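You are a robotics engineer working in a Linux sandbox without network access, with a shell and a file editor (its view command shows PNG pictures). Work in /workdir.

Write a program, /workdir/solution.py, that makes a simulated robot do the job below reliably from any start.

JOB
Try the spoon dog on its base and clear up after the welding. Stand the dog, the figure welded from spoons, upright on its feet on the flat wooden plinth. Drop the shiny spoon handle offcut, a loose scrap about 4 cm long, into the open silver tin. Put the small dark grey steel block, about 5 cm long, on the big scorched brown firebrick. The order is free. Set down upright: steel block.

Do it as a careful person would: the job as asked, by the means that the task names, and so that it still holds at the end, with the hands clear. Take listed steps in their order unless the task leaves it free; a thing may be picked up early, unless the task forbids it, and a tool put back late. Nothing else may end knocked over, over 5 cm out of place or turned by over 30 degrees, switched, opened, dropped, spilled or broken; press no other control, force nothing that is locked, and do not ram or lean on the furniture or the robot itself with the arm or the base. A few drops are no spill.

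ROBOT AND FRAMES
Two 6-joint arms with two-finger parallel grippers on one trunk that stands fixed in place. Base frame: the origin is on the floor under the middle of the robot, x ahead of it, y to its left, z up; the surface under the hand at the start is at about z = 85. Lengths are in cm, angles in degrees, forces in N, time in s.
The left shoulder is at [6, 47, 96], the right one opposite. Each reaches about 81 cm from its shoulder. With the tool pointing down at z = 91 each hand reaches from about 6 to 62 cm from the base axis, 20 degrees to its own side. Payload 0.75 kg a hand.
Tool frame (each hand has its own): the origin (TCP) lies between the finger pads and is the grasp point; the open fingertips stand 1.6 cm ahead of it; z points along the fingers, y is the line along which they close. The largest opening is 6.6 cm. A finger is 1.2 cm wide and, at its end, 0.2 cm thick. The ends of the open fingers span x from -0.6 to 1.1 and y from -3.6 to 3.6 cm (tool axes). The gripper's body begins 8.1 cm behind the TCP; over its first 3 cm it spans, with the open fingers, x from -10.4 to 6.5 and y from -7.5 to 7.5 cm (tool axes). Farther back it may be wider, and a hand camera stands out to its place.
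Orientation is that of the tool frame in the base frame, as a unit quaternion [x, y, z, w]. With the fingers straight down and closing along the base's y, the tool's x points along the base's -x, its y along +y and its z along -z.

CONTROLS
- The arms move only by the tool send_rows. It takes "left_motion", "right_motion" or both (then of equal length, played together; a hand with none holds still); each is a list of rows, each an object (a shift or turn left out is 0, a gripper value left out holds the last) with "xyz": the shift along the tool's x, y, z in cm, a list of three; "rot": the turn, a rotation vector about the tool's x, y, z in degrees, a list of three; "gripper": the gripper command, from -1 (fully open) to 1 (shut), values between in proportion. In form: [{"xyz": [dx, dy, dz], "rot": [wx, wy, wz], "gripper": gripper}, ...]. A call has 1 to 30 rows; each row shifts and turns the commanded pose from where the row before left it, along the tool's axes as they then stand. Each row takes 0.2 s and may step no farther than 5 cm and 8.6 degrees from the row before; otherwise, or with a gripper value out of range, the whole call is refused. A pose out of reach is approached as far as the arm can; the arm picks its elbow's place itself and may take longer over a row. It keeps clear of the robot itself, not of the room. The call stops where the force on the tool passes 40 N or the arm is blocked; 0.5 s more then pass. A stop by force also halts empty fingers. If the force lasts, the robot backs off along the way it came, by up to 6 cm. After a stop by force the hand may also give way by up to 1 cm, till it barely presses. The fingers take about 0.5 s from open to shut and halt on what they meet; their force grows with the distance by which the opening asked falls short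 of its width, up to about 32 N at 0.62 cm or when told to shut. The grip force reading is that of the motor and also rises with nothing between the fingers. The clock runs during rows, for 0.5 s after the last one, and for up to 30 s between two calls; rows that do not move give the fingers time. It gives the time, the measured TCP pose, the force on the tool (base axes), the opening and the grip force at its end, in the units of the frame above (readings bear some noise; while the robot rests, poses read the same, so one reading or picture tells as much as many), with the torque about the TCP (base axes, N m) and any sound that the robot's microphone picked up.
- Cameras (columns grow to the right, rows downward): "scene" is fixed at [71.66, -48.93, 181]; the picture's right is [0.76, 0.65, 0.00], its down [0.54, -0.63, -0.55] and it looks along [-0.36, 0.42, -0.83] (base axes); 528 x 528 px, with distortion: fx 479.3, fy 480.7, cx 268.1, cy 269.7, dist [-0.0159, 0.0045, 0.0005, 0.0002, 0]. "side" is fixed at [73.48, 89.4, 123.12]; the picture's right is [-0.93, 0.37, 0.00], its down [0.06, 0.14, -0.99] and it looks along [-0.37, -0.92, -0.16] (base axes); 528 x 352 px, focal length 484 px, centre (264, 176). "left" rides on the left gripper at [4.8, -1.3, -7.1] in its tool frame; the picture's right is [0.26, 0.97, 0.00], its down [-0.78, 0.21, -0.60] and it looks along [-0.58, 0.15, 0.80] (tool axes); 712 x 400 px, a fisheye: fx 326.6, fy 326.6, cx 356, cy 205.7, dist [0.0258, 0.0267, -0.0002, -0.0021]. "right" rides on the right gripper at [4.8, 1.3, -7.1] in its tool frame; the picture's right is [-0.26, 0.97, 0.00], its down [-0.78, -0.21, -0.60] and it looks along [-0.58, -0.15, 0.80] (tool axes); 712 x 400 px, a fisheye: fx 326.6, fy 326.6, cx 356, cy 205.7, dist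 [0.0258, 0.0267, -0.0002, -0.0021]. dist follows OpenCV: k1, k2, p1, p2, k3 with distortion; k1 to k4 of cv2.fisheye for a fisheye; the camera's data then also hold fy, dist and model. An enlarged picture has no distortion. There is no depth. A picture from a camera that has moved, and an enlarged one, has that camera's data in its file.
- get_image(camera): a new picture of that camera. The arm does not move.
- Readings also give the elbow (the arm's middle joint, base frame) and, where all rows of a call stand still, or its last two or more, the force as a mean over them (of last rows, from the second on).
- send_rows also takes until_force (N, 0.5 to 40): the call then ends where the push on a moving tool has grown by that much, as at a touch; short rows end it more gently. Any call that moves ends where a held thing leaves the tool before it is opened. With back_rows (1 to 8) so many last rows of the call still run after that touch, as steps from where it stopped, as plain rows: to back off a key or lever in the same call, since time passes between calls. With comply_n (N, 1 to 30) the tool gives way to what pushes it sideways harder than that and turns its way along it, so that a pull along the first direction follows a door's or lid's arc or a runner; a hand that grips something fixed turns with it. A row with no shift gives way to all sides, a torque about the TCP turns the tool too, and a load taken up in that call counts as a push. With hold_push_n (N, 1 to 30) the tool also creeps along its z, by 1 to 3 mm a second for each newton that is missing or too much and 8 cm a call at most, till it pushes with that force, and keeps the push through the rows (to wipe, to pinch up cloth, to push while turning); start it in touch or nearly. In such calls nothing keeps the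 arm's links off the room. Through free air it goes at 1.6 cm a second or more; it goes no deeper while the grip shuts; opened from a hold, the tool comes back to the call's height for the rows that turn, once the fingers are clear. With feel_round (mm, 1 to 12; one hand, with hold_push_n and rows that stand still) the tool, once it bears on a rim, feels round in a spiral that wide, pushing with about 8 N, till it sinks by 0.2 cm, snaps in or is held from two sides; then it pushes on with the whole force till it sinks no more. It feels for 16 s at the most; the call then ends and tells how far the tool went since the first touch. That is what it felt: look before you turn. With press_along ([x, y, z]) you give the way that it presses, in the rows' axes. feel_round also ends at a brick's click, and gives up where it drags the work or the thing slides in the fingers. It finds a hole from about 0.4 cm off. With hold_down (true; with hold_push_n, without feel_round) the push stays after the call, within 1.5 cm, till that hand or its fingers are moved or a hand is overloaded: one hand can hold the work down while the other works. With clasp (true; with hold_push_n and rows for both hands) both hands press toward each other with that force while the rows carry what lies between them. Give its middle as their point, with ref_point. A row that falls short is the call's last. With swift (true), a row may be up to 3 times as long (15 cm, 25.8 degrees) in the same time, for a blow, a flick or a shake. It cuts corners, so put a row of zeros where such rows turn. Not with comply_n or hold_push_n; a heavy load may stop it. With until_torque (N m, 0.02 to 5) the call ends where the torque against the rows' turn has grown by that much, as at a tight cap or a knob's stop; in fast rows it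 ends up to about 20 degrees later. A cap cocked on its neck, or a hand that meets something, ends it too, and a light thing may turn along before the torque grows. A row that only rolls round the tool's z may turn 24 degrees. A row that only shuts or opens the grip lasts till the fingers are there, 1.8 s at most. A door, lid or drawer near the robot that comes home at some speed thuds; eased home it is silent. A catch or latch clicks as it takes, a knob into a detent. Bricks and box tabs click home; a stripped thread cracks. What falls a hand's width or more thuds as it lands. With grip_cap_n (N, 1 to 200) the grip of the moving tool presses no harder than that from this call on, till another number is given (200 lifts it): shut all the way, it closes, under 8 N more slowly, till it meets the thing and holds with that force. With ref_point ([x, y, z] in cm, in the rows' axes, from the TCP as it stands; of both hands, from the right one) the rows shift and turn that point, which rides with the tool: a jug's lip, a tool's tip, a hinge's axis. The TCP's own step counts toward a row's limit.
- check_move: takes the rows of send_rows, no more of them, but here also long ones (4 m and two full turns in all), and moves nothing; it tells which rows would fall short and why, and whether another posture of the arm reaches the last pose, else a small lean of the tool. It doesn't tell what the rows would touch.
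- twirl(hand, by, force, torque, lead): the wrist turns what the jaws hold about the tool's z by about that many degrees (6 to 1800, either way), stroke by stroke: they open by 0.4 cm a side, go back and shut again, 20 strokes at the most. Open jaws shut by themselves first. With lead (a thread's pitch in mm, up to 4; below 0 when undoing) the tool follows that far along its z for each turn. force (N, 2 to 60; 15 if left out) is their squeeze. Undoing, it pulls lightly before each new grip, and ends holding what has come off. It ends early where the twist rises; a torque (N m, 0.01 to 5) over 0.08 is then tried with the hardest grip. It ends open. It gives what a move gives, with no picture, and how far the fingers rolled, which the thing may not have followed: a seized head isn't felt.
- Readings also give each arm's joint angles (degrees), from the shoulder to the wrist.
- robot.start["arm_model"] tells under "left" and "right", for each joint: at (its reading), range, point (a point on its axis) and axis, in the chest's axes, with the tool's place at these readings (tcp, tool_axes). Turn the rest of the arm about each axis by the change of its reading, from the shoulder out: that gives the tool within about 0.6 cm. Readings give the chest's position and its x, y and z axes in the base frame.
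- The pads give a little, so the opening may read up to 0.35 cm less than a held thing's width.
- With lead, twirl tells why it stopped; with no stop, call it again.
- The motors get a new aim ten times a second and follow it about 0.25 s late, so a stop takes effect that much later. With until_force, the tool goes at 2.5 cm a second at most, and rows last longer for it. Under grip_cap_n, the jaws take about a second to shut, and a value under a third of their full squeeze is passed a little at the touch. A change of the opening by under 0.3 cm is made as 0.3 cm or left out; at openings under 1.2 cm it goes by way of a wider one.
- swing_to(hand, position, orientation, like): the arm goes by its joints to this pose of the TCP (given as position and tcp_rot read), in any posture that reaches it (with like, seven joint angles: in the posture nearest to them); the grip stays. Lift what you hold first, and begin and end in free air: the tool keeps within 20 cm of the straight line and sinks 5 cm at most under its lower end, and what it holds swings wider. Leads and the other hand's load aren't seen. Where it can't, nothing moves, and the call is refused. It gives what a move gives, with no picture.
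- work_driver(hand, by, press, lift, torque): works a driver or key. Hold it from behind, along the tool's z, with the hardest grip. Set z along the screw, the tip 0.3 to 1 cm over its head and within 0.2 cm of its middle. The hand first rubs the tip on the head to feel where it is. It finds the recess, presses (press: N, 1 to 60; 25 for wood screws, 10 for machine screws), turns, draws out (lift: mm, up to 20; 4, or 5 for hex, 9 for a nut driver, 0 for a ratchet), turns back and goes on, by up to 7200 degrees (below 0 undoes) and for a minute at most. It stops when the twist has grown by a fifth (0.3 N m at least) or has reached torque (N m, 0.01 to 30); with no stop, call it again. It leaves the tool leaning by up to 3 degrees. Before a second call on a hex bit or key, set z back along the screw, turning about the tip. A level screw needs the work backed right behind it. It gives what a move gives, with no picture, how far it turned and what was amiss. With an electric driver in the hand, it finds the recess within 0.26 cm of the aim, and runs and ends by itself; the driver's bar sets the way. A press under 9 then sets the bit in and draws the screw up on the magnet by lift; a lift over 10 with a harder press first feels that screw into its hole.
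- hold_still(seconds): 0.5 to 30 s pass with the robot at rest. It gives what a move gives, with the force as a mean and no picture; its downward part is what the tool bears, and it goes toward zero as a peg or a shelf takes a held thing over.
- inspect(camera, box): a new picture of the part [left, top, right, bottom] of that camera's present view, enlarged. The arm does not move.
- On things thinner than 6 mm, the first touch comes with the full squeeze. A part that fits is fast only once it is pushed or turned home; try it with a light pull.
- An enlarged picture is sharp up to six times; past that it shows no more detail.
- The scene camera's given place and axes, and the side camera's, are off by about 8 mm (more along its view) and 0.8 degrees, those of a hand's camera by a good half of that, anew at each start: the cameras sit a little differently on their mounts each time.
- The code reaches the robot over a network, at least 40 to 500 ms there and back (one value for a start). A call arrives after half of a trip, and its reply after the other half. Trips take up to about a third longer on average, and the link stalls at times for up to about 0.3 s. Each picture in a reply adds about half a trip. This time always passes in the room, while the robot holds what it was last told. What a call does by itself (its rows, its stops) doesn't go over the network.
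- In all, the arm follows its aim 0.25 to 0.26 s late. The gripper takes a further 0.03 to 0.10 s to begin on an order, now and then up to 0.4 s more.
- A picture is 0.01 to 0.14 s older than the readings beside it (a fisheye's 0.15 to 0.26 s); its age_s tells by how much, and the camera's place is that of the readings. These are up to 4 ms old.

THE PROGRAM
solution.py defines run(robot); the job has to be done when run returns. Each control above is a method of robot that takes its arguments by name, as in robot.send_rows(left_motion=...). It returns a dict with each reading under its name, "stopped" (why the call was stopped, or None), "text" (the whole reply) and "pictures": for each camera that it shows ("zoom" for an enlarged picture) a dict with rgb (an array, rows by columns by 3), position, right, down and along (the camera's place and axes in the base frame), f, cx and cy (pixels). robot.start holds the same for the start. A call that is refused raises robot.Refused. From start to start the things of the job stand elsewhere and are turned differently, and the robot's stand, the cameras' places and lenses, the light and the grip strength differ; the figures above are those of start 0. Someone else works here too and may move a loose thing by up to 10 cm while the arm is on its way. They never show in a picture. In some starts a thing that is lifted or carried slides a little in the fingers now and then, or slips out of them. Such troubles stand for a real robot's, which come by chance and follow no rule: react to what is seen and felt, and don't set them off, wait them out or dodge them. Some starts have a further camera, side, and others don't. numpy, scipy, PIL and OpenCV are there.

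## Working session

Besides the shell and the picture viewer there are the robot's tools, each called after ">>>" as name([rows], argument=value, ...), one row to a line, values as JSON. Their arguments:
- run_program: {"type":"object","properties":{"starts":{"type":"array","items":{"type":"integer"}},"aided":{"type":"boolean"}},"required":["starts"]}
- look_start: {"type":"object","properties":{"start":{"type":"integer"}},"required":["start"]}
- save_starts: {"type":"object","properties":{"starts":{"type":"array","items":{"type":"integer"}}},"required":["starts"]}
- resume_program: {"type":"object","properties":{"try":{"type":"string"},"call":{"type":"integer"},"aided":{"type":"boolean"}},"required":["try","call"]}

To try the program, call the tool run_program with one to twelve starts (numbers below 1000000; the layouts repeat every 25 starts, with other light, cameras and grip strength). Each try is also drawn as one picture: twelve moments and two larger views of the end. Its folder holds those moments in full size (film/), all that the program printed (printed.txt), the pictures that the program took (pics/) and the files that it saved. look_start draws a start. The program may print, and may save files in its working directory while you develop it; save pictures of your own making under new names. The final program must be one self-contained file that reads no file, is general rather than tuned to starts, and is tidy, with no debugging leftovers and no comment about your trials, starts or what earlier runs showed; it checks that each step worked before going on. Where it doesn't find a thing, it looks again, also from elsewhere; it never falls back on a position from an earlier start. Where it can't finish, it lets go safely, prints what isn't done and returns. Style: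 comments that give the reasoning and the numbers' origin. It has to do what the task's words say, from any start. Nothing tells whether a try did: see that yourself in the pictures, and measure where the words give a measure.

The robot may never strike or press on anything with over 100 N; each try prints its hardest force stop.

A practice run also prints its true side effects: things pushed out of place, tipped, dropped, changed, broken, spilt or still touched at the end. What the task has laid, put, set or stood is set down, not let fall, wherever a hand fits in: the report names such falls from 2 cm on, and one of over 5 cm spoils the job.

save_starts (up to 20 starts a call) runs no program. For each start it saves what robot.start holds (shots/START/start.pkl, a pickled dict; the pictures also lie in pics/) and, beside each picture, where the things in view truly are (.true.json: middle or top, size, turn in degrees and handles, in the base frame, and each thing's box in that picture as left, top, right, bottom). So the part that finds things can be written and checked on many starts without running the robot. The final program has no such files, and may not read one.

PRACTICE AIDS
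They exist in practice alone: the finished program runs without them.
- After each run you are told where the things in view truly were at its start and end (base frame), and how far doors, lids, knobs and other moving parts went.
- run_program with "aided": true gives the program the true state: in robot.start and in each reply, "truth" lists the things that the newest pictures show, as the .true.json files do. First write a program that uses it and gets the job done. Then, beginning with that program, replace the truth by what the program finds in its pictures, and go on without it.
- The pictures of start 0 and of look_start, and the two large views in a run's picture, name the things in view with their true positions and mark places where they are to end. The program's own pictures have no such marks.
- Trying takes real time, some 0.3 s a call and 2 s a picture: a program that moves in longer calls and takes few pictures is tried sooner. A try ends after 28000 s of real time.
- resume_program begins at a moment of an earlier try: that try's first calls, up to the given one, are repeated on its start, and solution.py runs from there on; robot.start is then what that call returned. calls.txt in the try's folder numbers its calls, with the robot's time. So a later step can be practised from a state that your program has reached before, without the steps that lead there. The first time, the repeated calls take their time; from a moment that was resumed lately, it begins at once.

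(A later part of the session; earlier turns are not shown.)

```bash
cd /workdir && cat src/g_job.py
```

```text
# ----------------------------------------------------------------------- job

PINCH = np.array([0.4, 0, 0.9])  # the middle of the pads, in the tool frame
REARING = 9.0  # degrees by which the dog is tipped back to be set down on its heels


class Lost(Trouble):
    """A thing has to be sought anew."""

    def __init__(self, shape):
        super().__init__(f"the {shape.name} is not where it should be")
        self.shape = shape


def pitch(T):
    """Degrees by which a shape's front end hangs down."""
    return -np.degrees(np.arcsin(T[2, 0]))


def pitched(T, about, degrees):
    """The pose T, turned nose down about one of its own points."""
    return T @ pose(about) @ pose(axes=turn(Y, degrees)) @ pose(-np.asarray(about))


class Job:
    """The steps of the job, each with its check."""

    def __init__(self, robot):
        self.room = Room(robot)
        self.binned = False
        self.failed = {shape: [] for shape in BASES}

    # ---- finding

    def survey(self):
        """Find the plate and the big things with the fixed camera, and the small ones with the hands' help."""
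        room = self.room
        for arm in room.arms:  # out of the fixed camera's way, well above everything
            arm.follow([arm.home], 4)
        for swing in (0, 30, -30):  # an arm may hide the plate even so
            for arm in room.arms if swing else ():
                arm.follow([pose(arm.shoulder, turn(Z, swing * arm.sign)) @ shifted(arm.home, -arm.shoulder)], 4)
            views = room.find_plate(room.tiles())
            if views:
                break
        else:
            raise Trouble("the welding plate is not in sight")
        for shape, floor in ((TIN, BENCH), (DOG, PLATE_TOP), (PLINTH, PLATE_TOP), (BRICK, PLATE_TOP)):
            room.seek(shape, views, floors=[floor])
        room.bench.draw([view.without(room.parts(room.at)) for view in views])
        for arm, T in self.lookouts()[:2]:
            room.go(arm, T)
            views.append(arm.look(room.bench))
        for shape in (BLOCK, OFFCUT):
            room.seek(shape, views, floors=[PLATE_TOP])

    def lookouts(self):
        """Hand poses above everything from which to look over the bench, the most useful first."""
        middle = self.room.bench.plate[:3, 3]
        # Place from the plate's middle, azimuth and tilt. A hand camera sees nothing behind
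        # itself, so the first two stand over the plate's rear edge. The dog is 18.3 cm tall.
        spots = [(-16.5, -10, 0, 0), (-16.5, 16, 0, 0), (-12, 4, 0, 0), (-10, 28, -40, 0), (-10, -22, 40, 0),
                 (0, 14, 0, 15), (0, -10, 0, 15), (12, 16, 0, 30), (12, -12, 0, 30)]
        found = []
        for k, (x, y, azimuth, tilt) in enumerate(spots):
            arm = self.room.arms[1 - k if k < 2 else int(middle[1] + y < 0)]
            found.append((arm, reachable(arm, pose(middle + (x, y, 26), pointing(azimuth, tilt)))))
        return found

    def find(self, shape):
        """Look for a thing from one place after another.

        Much on the bench looks like a small thing from afar. So one is sought first where
        the fixed camera's picture has changed, then round where it was, then all over.
        """
        room = self.room
        last = room.at.get(shape)
        room.park(room.arms)
        tiles = room.tiles()
        room.review([other for other in room.at if other is not shape], tiles)
        changes = room.changes(tiles) if shape.small and last is not None else ()
        room.upset = None if last is None else shape
        if room.seek(shape, tiles, last, 30, among=changes) and not shape.small:
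            return
        lookouts = self.lookouts()
        if shape in room.at:  # a hand camera sees best what lies some 10 cm ahead of the fingers
            lookouts.sort(key=lambda one: np.hypot(*(one[1][:2, 3] + (10, 0) - room.at[shape][:2, 3])))
        for k, (arm, T) in enumerate(lookouts[:3] + lookouts):
            if k == 3 and shape.small:  # the three nearest lookouts did not find it near its last place
                last, changes, room.upset = None, (), None
            if room.route(arm, arm.tool, T, arm.gap)[1]:
                room.go(arm, T)
                views = tiles + [arm.look(room.bench)]
                if room.seek(shape, views, last, 30, among=changes):
                    return
                if changes and room.seek(shape, views, last, 10):  # the fixed camera may not see where it lies
                    return
        room.at.pop(shape, None)
        raise Trouble(f"the {shape.name} is nowhere to be seen")

    def views(self, arm, dog_rests=False):
        """What the fixed camera sees round the fingers, and what the hand sees.

        A level hand may see too little of the bench to tell where it is; then the dog tells.
        """
        room = self.room
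        hand = arm.look(room.bench)
        close = room.close_up(arm.tool[:3, 3] - 3 * Z, 24)
        if dog_rests and not arm.located and room.review([DOG], [close]).get(DOG, True):
            hand = arm.place(hand, partial(locate_by, DOG, room.at[DOG]))
        return [close, hand]

    def moved(self, since):
        """The things, of those given with their earlier poses, that someone has moved."""
        return [shape for shape, T in since.items() if displaced(shape, T, self.room.at[shape])
                or shape.rest(T) is not shape.rest(self.room.at[shape])]

    def in_fingers(self, arm, shape, views):
        """Find a thing that is between the fingers; it may have slid or swung there."""
        T = self.room.at[shape]
        pinch = apply(inverse(T) @ arm.tool, PINCH)
        guesses = [pitched(T @ pose(slide), pinch, angle) for angle in range(-42, 43, 3)
                   for slide in (0 * X, X, -X, -0.5 * Z)]
        guesses += [pitched(T, (shape.soles[:, 0].max(), 0, 0), angle) for angle in range(3, 45, 3)]
        guesses = sorted(guesses, key=lambda guess: -score(shape, views, guess))[:3] + [T]
        fits = [settle(shape, views, guess, (0.5, 0.5, 0.5, 0.06, 0.06, 0.06)) for guess in guesses]
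        best, T = max(((score(shape, views, fit) + 0.1 * shape.enough * (fit is fits[-1]), fit) for fit in fits),
                      key=lambda match: match[0])
        self.debug = best, self.room.at[shape]
        found = best > 0.7 * shape.enough  # the fingers hide and shade a part of it
        if found:
            self.room.at[shape] = T
        return found

    # ---- handling

    def take(self, shape, leg):
        """Come up to the thing in stages, looking at each, and pinch it."""
        room, (arm, hold, _, _) = self.room, leg
        planned = dict(room.at)
        arm.open_to(hold.opening)
        room.go(arm, reachable(arm, backed(room.at[shape] @ hold.grip, 7)))
        for stage, distance in enumerate((3, 0, 0, 0, 0)):
            seen = room.review(room.at if stage < 2 else [shape], self.views(arm, shape is DOG))
            if not seen.get(shape, stage > 0):  # close up, the fingers may hide it
                raise Lost(shape)
            room.upset = None
            moved = self.moved(planned)
            if moved:
                raise Trouble(f"the {moved[0].name} is not where it was")
            aim = backed(room.at[shape] @ hold.grip, distance)
            # Near enough is a third of the pads' width and a fifth of their length.
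            if stage >= 2 and (np.abs((inverse(arm.tool) @ aim)[:3, 3]) < (0.4, 0.3, 0.25)).all():
                break
            if not arm.move(aim, 0.3 if distance else 0.18, 0.7):
                raise Trouble(f"the hand was stopped near the {shape.name}")
        arm.shut()
        if not arm.holding:
            raise Trouble(f"the fingers closed past the {shape.name}")

    def under(self, shape):
        """Where a thing that is in the air would lie if it came straight down."""
        T = self.room.at[shape]
        return shape.resting(T, self.room.ground(apply(T, shape.soles.mean(0)), shape))

    def grip(self, shape, arm):
        """The tool's pose in the thing's frame."""
        return inverse(self.room.at[shape]) @ arm.tool

    def with_load(self, shape, arm, move, *args):
        """Make a move with a thing in the hand, and keep track of the thing."""
        grip = self.grip(shape, arm)
        result = move(*args)
        self.room.at[shape] = arm.tool @ inverse(grip)
        # The dog's back can slide in behind the pads, where shut fingers still carry it.
        if not arm.holding and not (shape is DOG and self.in_fingers(arm, DOG, self.views(arm))):
            self.room.at[shape] = self.under(shape)
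            raise Lost(shape)
        return result

    def carry(self, shape, leg):
        """Bring the thing over the end of its leg, and return that leg as it then is."""
        room, arm, base, stops = self.room, leg.arm, BASES[shape], 0
        for _ in range(8):
            others = {other: T for other, T in room.at.items() if other is not shape}
            aim = self.over_end(shape, leg)
            arrived = self.with_load(shape, arm, room.travel, arm, aim, shape, self.grip(shape, arm))
            stops += not arrived
            if stops == 3:
                raise Trouble(f"the {arm.side} arm is stopped on its way with the {shape.name}")
            views = self.views(arm)
            self.in_fingers(arm, shape, views)
            if not room.review(others, views).get(base) and arrived and leg.last:  # moved, or hidden by the hand
                if not room.seek(base, [room.close_up(others[base][:3, 3], 32)], others[base]):
                    raise Lost(base)
            aim = self.over_end(shape, leg)
            lowest = aim if shape is OFFCUT and leg.last else shifted(aim, -LIFT * Z)
            cramped = room.clearance(arm, lowest, arm.gap, room.obstacles(but=shape)).min() < -0.7
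            if self.moved(others) or cramped or arm.slack(aim) < -2:
                leg = Planner(room, shape, holder=(arm, leg.hold._replace(grip=self.grip(shape, arm)))).leg()
            elif arrived and apart(arm.tool, aim)[0] < 1 and apart(arm.tool, aim)[1] < 4:
                return leg
        raise Trouble(f"the {shape.name} does not stay still in the fingers")

    def over_end(self, shape, leg):
        """The tool's pose before it lets go or lowers the thing, for the grip as it now is."""
        if shape is OFFCUT and leg.last:
            return leg.target
        place, grip = leg.target @ inverse(leg.hold.grip), self.grip(shape, leg.arm)
        if shape is DOG and lean(place) < 5:
            reared = pitched(place, apply(grip, PINCH), -REARING)
            place = shifted(reared, (place[2, 3] - apply(reared, DOG.soles)[:, 2].min()) * Z)
        return shifted(place @ grip, LIFT * Z)

    def drop(self, arm):
        """Let the offcut fall into the tin."""
        room = self.room
        if depth_in(room.parts([TIN])[0], room.parts([OFFCUT])[0]).min() < 0.5:
            raise Trouble("the offcut is not over the tin's mouth")
        arm.open_to(3)
        if self.in_fingers(arm, OFFCUT, self.views(arm)):
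            arm.open_to(FULL_GAP)
        del room.at[OFFCUT]
        self.binned = True

    def set_down(self, shape, leg):
        """Stand the thing on what is under it, and let go once it rests there."""
        room, arm = self.room, leg.arm
        rest = shifted(self.over_end(shape, leg), -LIFT * Z)
        if shape is DOG and lean(room.at[DOG]) < 20:
            self.with_load(shape, arm, arm.move, shifted(rest, 0.4 * Z), 0.2, 0.3, 2)
            self.let_down(arm)
        else:
            self.with_load(shape, arm, arm.move, shifted(rest, 0.8 * Z), 0.25, 0.4, 2)
            self.with_load(shape, arm, arm.press, rest, 4)  # twice the block's weight
            arm.relax()
        arm.open_to(leg.hold.opening)
        room.at[shape] = self.under(shape)

    def let_down(self, arm):
        """Ease the dog from its heels onto its soles.

        Its weight is so near its toes that the least rocking throws it on its nose. So the
        fingers open while it still rears; it lies on the lower one, which then sinks slowly.
        """
        room, gap = self.room, 2.0
        arm.open_to(gap)
        heels = DOG.soles[:, 0].min()
        room.at[DOG] = pitched(shifted(room.at[DOG], -0.4 * Z), (heels, 0, 0), 3)  # as the finger gives way
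        for _ in range(3):
            self.in_fingers(arm, DOG, self.views(arm))
            T = room.at[DOG]
            back = apply(T, DOG_PINCH)[2] - (DOG_PINCH[0] - heels) * T[2, 0]  # its height once the dog is level
            sink = apply(arm.tool, PINCH)[2] - back
            if sink < 0.4 and abs(pitch(T)) < 1.5:
                return
            arm.follow([shifted(arm.tool, -np.clip(sink, 0.3, 2) * Z)], 0.05)
            room.at[DOG] = pitched(T, DOG_PINCH, -pitch(T))
            room.at[DOG][2, 3] = back - DOG_PINCH[2]

    def withdraw(self, arm):
        """Draw the open hand back along its fingers."""
        arm.follow([reachable(arm, backed(arm.tool, distance)) for distance in (3, 7)], 1.0)

    def done(self, shape):
        """Whether a thing, as last seen, is where it belongs: upright, and wholly and well on its base."""
        if shape is OFFCUT:
            return self.binned
        room, base = self.room, BASES[shape]
        if shape not in room.at or base not in room.at:
            return False
        T, corners = room.at[shape], room.parts([base])[0]
        return (abs(T[2, 3] - room.top(base)) < 0.5 and lean(T) < 5
                and stands_on(corners, shape, T, 0.1) and depth_in(corners, T[:3, 3]) > 2.5)

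    def put_back(self, shape, leg, origin):
        """Take the tool back to its origin and leave the thing there or, with no way there, where it is."""
        arm, hold = leg.arm, leg.hold._replace(grip=self.grip(shape, leg.arm))

        def grounded(T):
            corners = apply(T @ inverse(hold.grip), shape.outermost)
            return Leg(arm, hold, shifted(T, -(corners[:, 2] - self.room.ground(corners)).min() * Z), False)

        try:
            leg = self.carry(shape, grounded(origin))
        except Trouble:
            leg = grounded(arm.tool)
        if arm.holding:
            self.leave(shape, leg)

    def leave(self, shape, leg):
        if shape is OFFCUT and leg.last:
            self.drop(leg.arm)
        else:
            self.set_down(shape, leg)

    def shift(self, shape, leg):
        """Take the thing, carry it and leave it; whatever happens, the hand ends open and drawn back."""
        room, arm = self.room, leg.arm
        origin = None
        try:
            self.take(shape, leg)
            origin = arm.tool
            self.leave(shape, self.carry(shape, leg))
        except Trouble:
            if origin is not None and arm.holding:
                self.put_back(shape, leg, origin)
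            raise
        finally:
            arm.open_to(max(arm.gap, leg.hold.opening))
            self.withdraw(arm)
        if shape in room.at and not room.review([shape], self.views(arm)).get(shape):
            raise Lost(shape)

    def deliver(self, shape):
        """Get one thing to its base, in at most six carries or attempts."""
        room = self.room
        for _ in range(6):
            for needed in (BASES[shape], shape):
                if needed not in room.at and not self.done(shape):
                    self.find(needed)
            if self.done(shape):
                return
            try:
                leg = Planner(room, shape, self.failed[shape]).leg()
            except Trouble:  # it may not lie where it is thought to
                self.find(shape)
                leg = Planner(room, shape, self.failed[shape]).leg()
            try:
                self.shift(shape, leg)
            except Trouble as trouble:
                print(trouble)
                self.failed[shape].append(leg)
                if isinstance(trouble, Lost):
                    self.find(trouble.shape)

    def order(self):
        """The things still to do, in the order that plans best: each may be in another's way."""
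        plans = {}

        def rehearsal(order):
            room, total, shifts = copy.copy(self.room), 0, set()
            room.at = dict(room.at)
            for k, shape in enumerate(order):
                key = shape, frozenset(shifts)
                if key not in plans:
                    known = shape in room.at and BASES[shape] in room.at
                    plans[key] = Planner(room, shape).plan() if known else (np.inf, None)
                cost, legs = plans[key]
                total += cost if legs else 100 - k  # what cannot be done yet is best left till last
                if legs:
                    shifts.add(shape)
                    room.at[shape] = legs[-1].target @ inverse(legs[-1].hold.grip)
                    if shape is OFFCUT:
                        del room.at[shape]
            return total

        return min(permutations(shape for shape in BASES if not self.done(shape)), key=rehearsal)

    def check(self):
        """With the hands clear, look once more at what has been set down or dropped."""
        room = self.room
        room.park(room.arms)
        tiles = room.tiles()
        seen = room.review(room.at, tiles)
        if self.binned and TIN in room.at:  # the tin's floor is out of sight, but an offcut that missed it is not
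            room.upset = OFFCUT
            self.binned = not room.seek(OFFCUT, tiles, room.at[TIN], 18, among=room.changes(tiles))
        for shape in (DOG, BLOCK):
            if not seen.get(shape) and self.done(shape):
                self.find(shape)
        room.park(room.arms)


def run(robot):
    job = Job(robot)
    try:
        job.survey()
        for _ in range(2):  # what cannot be done at first may be once the rest is out of the way
            for shape in job.order():
                try:
                    job.deliver(shape)
                except Trouble as trouble:
                    print(trouble)
            job.check()
            if all(job.done(shape) for shape in BASES):
                break
    except Trouble as trouble:
        print(trouble)
    for shape, base in BASES.items():
        print(f"{shape.name} to the {base.name}: {'done' if job.done(shape) else 'NOT done'}")
```

```bash
cd /workdir && cat src/f_plans.py
```

```text
# --------------------------------------------------------------------- plans
# Costs only rank the choices. One unit is about as bad as a hand leaning 40 degrees, a place
# 3 cm off the middle, a joint at the end of its range, or a metre of free way.

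# grip: the tool's pose in the thing's frame. leaning: the thing's pose on its place when it is let go.
Hold = namedtuple("Hold", "grip opening cost leaning", defaults=[np.eye(4)])
Leg = namedtuple("Leg", "arm hold target last")  # one carry, to a tool pose; last unless it is a relay


def holds(point, depth, opening, azimuths, tilts, rolls=(0,), cost=0.0):
    """Ways to pinch a thing at a point, depth cm behind the fingertips. Straight down is best."""
    found = []
    for azimuth, tilt, roll in product(azimuths, tilts, rolls):
        axes = turn(Z, azimuth) @ turn(X, roll) @ pointing(0, tilt)
        grip = pose(point - axes @ (0.4, 0, 1.62 - depth), axes)
        tips = apply(grip, np.vstack(finger_parts(opening)))[:, 2].min()
        awry = abs(np.sin(np.radians(2 * azimuth)))
        found.append(Hold(shifted(grip, max(0, 0.1 - tips) * Z), opening,  # the tips stay 1 mm off the ground
                          cost + abs(tilt) / 40 + (roll / 15) ** 2 + awry))
    return found


def flat_holds(point, slope, depth, opening):
    """Ways to pinch a strip that runs along x by its faces, with the fingers lying level."""
    found = []
    for side, askew, roll in product((-90, 90), range(-50, 51, 10), (-90, 90)):
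        axes = turn(Y, slope) @ pointing(side + askew, 90) @ turn(Z, roll)
        found.append(Hold(pose(point - axes @ (0.4, 0, 1.62 - depth), axes), opening, (askew / 40) ** 2))
    return found


# The pads reach 1.2 cm back from the fingertips. The dog's back is a strip 8 by 2 mm:
# pinched by its edges it could creep round, so it is taken by its faces, where it slopes by
# 7 degrees. That is 1.5 cm ahead of the centre of gravity, so that one finger can prop it up.
# The offcut may lie close to the brick: the jaws open little, and may come a bit askew.
DOG_PINCH = np.array([-0.4, 0, 9.78])
HOLDS = {rest.look: flat_holds(DOG_PINCH, 7, 0.7, 3.6) for rest in DOG.rests}
HOLDS[OFFCUT] = [hold for point, cost in (((-0.2, 0, 0.85), 0), ((0.5, 0, 0.75), 0.4)) for hold in holds(
    point, 0.55, 2.3, (0, 180, -12, 12, 168, 192), range(-30, 31, 15), (0, -9, 9), cost)]
HOLDS[BLOCK] = (holds((0, 0, 1.5), 0.8, 5.0, (0, 180), range(-45, 46, 15))
                + holds((0, 0, 1.5), 0.8, FULL_GAP, (90, 270), range(-45, 46, 15), cost=1.5)
                + [hold for x in (-1.4, 0, 1.4) for hold in holds(  # where it stands close to something
                    (x, 0, 1.9), 0.5, 3.2, (0, 180), range(-30, 31, 15), (0, -12, 12), 1.5 + abs(x) / 2)])
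# An offcut that has fallen may lie far out or any way up, so more ways to it are needed.
for rest in OFFCUT.rests:
    HOLDS[rest.look] = HOLDS.get(rest.look, []) + [
        hold._replace(grip=inverse(rest.frame) @ hold.grip)
        for hold in holds(apply(rest.frame, (-0.2, 0, 0.85)), 0.8, 2.4, (0, 180, -25, 25, 155, 205),
                          range(-45, 46, 15), range(-30, 31, 15), cost=3)]
# A block on its side is taken by its ends, with the hand leaning one way, and the hand leans
# the other way to stand it up. That makes 70 degrees; it topples the last 20 (40 would do).
ON_EDGE = pose(Y, turn(X, -20)) @ pose(-Y)
HOLDS[BLOCK.rests[1].look] = [Hold(inverse(BLOCK.rests[1].frame) @ hold.grip, FULL_GAP, hold.cost, ON_EDGE)
                              for hold in holds((0, 0, 1.1), 0.6, FULL_GAP, (90, 270), range(-50, 51, 5))]
BASES = {DOG: PLINTH, BLOCK: BRICK, OFFCUT: TIN}


def backed(T, distance):
    """The tool pose T drawn back. Once its fingers are free, a level hand also rises."""
    U = T @ pose(-distance * Z)
    U[..., 2, 3] += 0.7 * max(0, distance - 3) * (1 - np.abs(T[..., 2, 2]))
    return U


def stands_on(corners, shape, T, margin):
    """Whether a shape at the pose (or poses) T stands inside these corners."""
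    feet = shape.soles @ np.swapaxes(T[..., :3, :3], -1, -2) + T[..., None, :3, 3]
    return depth_in(corners, feet).min(-1) > margin


def spread_out(frame, xs, ys):
    """Level poses on a grid in a frame, at headings 15 degrees apart, and their (x, y, heading)."""
    numbers = np.array(list(product(xs, ys, range(0, 360, 15))), float)
    return np.array([frame @ pose((x, y, 0), turn(Z, angle)) for x, y, angle in numbers]), numbers


def strain(arm, T):
    """A cost for working at the tool poses T: none with 12 degrees left in each joint.

    With the elbow nearly straight, friction reads as a large force and sets off false stops.
    """
    slack = np.minimum.reduce([arm.slack(U) for U in (T, backed(T, 3), pose(LIFT * Z) @ T)])
    straight = (1 - (arm.posture(T)[..., 2] - 32) / 25).clip(0)
    return np.where(slack > 0, (1 - slack / 12).clip(0) + straight, np.inf)


def wraps(arm, A, B):
    """Whether the short way between two tool poses would roll the forearm past its stop."""
    return np.abs(arm.posture(A) - arm.posture(B))[..., 3] > 180


class Planner:
    """Chooses the arm, the hold and the place for a thing, from where all things are now."""

    def __init__(self, room, shape, failed=(), holder=None):
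        """failed: legs that went wrong. holder: the arm and the hold in which the thing is, if it is."""
        self.room, self.shape, self.failed, self.holder = room, shape, failed, holder
        self.obstacles = room.obstacles(but=shape)
        self.places, self.costs = self.final_places()
        self.body, self.known = cKDTree(shape.body), {}

    def final_places(self):
        """Poses on the base, within 3 cm of its middle and 0.9 cm inside its edge, and their costs."""
        base = BASES[self.shape]
        if base is TIN:
            return None, None
        top = self.room.at[base] @ pose(np.r_[base.footprint.mean(0), base.height])
        places, numbers = spread_out(top, np.arange(-3, 3.1, 1.5), np.arange(-3, 3.1, 1.5))
        off = np.hypot(*numbers[:, :2].T)
        costs = off / 3 + (base is PLINTH) * 1.5 * np.abs(np.sin(np.radians(numbers[:, 2])))  # the dog lengthwise
        good = stands_on(self.room.parts([base])[0], self.shape, places, 0.9) & (off < 3.1)
        return places[good], costs[good]

    def drops(self, arm):
        """Tool poses over the tin. Rolled over, the hand has its camera on top and sees in."""
        mouth = self.room.at[TIN][:3, 3] + TIN_HEIGHT * Z
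        bearing = np.degrees(np.arctan2(*(mouth - arm.foot)[1::-1]))
        poses, costs = [], []
        for swing, tilt, roll, short in product((0, -15, 15, -30, 30), range(0, 91, 10),
                                                (0, -145, 145, -160, 160), (0, 1, 2)):
            axes = pointing(bearing + swing, tilt) @ turn(Z, roll)
            # The flatter the fingers lie, the higher they must be to keep 2.5 cm off the rim.
            spot = mouth + (2.5 + 3 * (tilt / 90) ** 2) * Z - short * turn(Z, bearing) @ X
            poses.append(pose(spot - axes @ (0.4, 0, 1.1), axes))
            costs.append(abs(swing) / 30 + abs(tilt - 40) / 60 + 2 * (roll == 0) + short ** 2)
        return np.array(poses), np.array(costs)

    def crowding(self, arm, hold, T):
        """A cost for how close the hand, on its way to and from T, comes to anything."""
        body = apply(T @ inverse(hold.grip), self.shape.body)
        way = [backed(T, d) for d in (0, 1.5, 3)] + [reachable(arm, backed(T, d)) for d in (5, 7)]
        points = (body, *self.obstacles)
        own, dog, tin, low = np.min([self.room.clearance(arm, U, hold.opening, points) for U in way], 0)
        if self.holder and hold is self.holder[1]:
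            own = 1
        # The hand is placed to within 0.25 cm. What tips over easily needs more room than that.
        if min(own, dog - 0.7, tin - 0.7, low) < 0.25:
            return np.inf
        shortfalls = np.array([0.9 - own, 0.9 - low, 2 - low, 2.5 - tin, 2.5 - dog, 4.5 - dog]).clip(0)
        return shortfalls @ (2, 2, 0.5, 1, 1.5, 0.5)

    def free(self, place):
        """Whether the thing is 3 cm off dog and tin here and 1.5 off the rest, but for what it stands on."""
        return all(np.isinf(self.body.query(apply(inverse(place), points[points[:, 2] > place[2, 3] + 0.2]),
                                            distance_upper_bound=margin)[0]).all()
                   for points, margin in zip(self.obstacles, (3, 3, 1.5)))

    def endings(self, arm, hold):
        """The best three (cost, tool pose) at which this hold finishes the thing's journey."""
        key = arm.side, (None if self.places is None else id(hold))  # over the tin, one hold is like another
            dropped = self.places is None
            targets, costs = self.drops(arm) if dropped else (self.places @ hold.leaning @ hold.grip, self.costs)
            turning = np.abs(arm.posture(targets) - arm.posture(self.room.at[self.shape] @ hold.grip))[:, 5]
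            costs = costs + strain(arm, targets) + turning / 300
            found = [(np.inf, None)] * 3
            for k in np.argsort(costs)[:40]:  # crowding is slow to reckon, so only for those that may win
                if costs[k] < found[-1][0] - 0.3 and (dropped or self.free(targets[k] @ inverse(hold.grip))):
                    found = cheapest(found + [(costs[k] + self.crowding(arm, hold, targets[k]), targets[k])])[:3]
            self.known[key] = [ending for ending in found if ending[1] is not None]

    def stopovers(self, rest):
        """Places on the plate, or on its own base, where the thing could wait for another hold."""
        room, look = self.room, rest.look
        places = spread_out(room.bench.plate, np.arange(-14, 14, 1.5), np.arange(-27, 28, 1.5))[0]
        middles = places[:, :3, 3] + places[:, :3, :3] @ look.soles.mean(0)
        places[:, 2, 3] = room.ground(middles, self.shape)
        good = (places[:, 2, 3] == PLATE_TOP) & stands_on(room.bench.corners, look, places, 1.0)
        for slab in (PLINTH, BRICK):
            if slab in room.at:
                corners = room.parts([slab])[0]
                good &= depth_in(corners, middles) < -2
                good |= (slab is BASES[self.shape]) & stands_on(corners, look, places, 1.0)
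        return places[good] @ rest.frame

    def carrying(self, leg, place):
        """A cost for the way of a leg that begins with the thing at this place."""
        end = shifted(leg.target, LIFT * Z) if self.places is not None or not leg.last else leg.target
        return self.room.route(leg.arm, place @ leg.hold.grip, end, 2.0, self.shape, leg.hold.grip)[0] / 100

    def takes(self, place, ways):
        """The (cost, arm, hold) by which the thing can be taken at a place, the best first."""
        takes = []
        for arm, hold in ways:
            cost = hold.cost + strain(arm, place @ hold.grip)
            cost += sum(leg.arm is arm and apart(leg.hold.grip, hold.grip)[1] < 8 for leg in self.failed)
            if np.isfinite(cost):
                takes.append((cost + self.crowding(arm, hold, place @ hold.grip), arm, hold))
        return cheapest(take for take in takes if np.isfinite(take[0]))

    def finishes(self, place, takes):
        """The (cost, leg) that bring the thing from a place to the end of its journey, the best first."""
        return cheapest((take + cost, Leg(arm, hold, T, True))
                        for take, arm, hold in takes for cost, T in self.endings(arm, hold)
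                        if not wraps(arm, place @ hold.grip, T))

    def plan(self):
        """The cost and the legs of the journey: one if a single hold can do it, else two."""
        here = self.room.at[self.shape]
        ways = product(self.room.arms, HOLDS[self.shape.rest(here).look])
        takes = [(0, *self.holder)] if self.holder else self.takes(here, ways)
        best, tried = (np.inf, None), []
        for cost, leg in self.finishes(here, takes):  # finding a way is slow, so only legs that differ are tried
            ends = here @ leg.hold.grip, leg.target
            if len(tried) < 8 and cost < best[0] - 1 and not any(
                    arm is leg.arm and max(apart(*pair)[1] for pair in zip(ends, others)) < 25
                    for arm, others in tried):
                tried.append((leg.arm, ends))
                best = cheapest([best, (cost + self.carrying(leg, here), [leg])])[0]
        return self.relay(here, takes[:24]) if takes and not best[1] else best

    def relay(self, here, takes):
        """The cost and the legs of a journey by the stopover that suits two holds best."""
        rest = self.shape.rest(here) if self.shape is OFFCUT else self.shape.rests[0]
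        places = self.stopovers(rest)
        gives = cheapest((hold.cost + cost, arm, hold, T) for arm, hold in product(self.room.arms, HOLDS[rest.look])
                         for cost, T in self.endings(arm, hold)[:1])[:40]
        if not gives:
            return np.inf, None

        def awkwardness(cost, arm, hold, other_end):
            T = places @ hold.grip
            return cost + strain(arm, T) + np.where(wraps(arm, other_end, T), np.inf, 0)

        brought = np.array([awkwardness(cost, arm, hold, here @ hold.grip) for cost, arm, hold in takes])
        fetched = np.array([awkwardness(*give) for give in gives])
        far = np.linalg.norm(places[:, :3] - here[:3], axis=1) @ [0.3, 0, 0, 0.03]  # a little for turn and shift
        costs = brought.min(0) + fetched.min(0) + far
        journeys = [(np.inf, None, None)] * 6
        for k in np.argsort(costs)[:400]:
            if costs[k] < journeys[-1][0] - 0.5 and self.free(places[k]):
                firsts = [(brought[i, k], Leg(*takes[i][1:], places[k] @ takes[i][2].grip, False))
                          for i in np.argsort(brought[:, k])[:3]]
                cost, first = cheapest((cost + self.crowding(*leg[:3]), leg) for cost, leg in firsts)[0]
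                ways = [gives[i][1:3] for i in np.argsort(fetched[:, k])[:3] if np.isfinite(cost)]
                for more, second in self.finishes(places[k], self.takes(places[k], ways))[:1]:
                    journeys = cheapest(journeys + [(cost + more + far[k], places[k], [first, second])])[:6]
        totals = [(3 + cost + self.carrying(legs[0], here) + self.carrying(legs[1], place), legs)
                  for cost, place, legs in journeys if legs]  # 3 for the risk in handling a thing twice
        return cheapest([(np.inf, None)] + totals)[0]

    def leg(self):
        """The next carry."""
        self.debug, legs = self.plan()
        if not legs:
            raise Trouble(f"no hand can take the {self.shape.name} to the {BASES[self.shape].name}")
        return legs[0]
```

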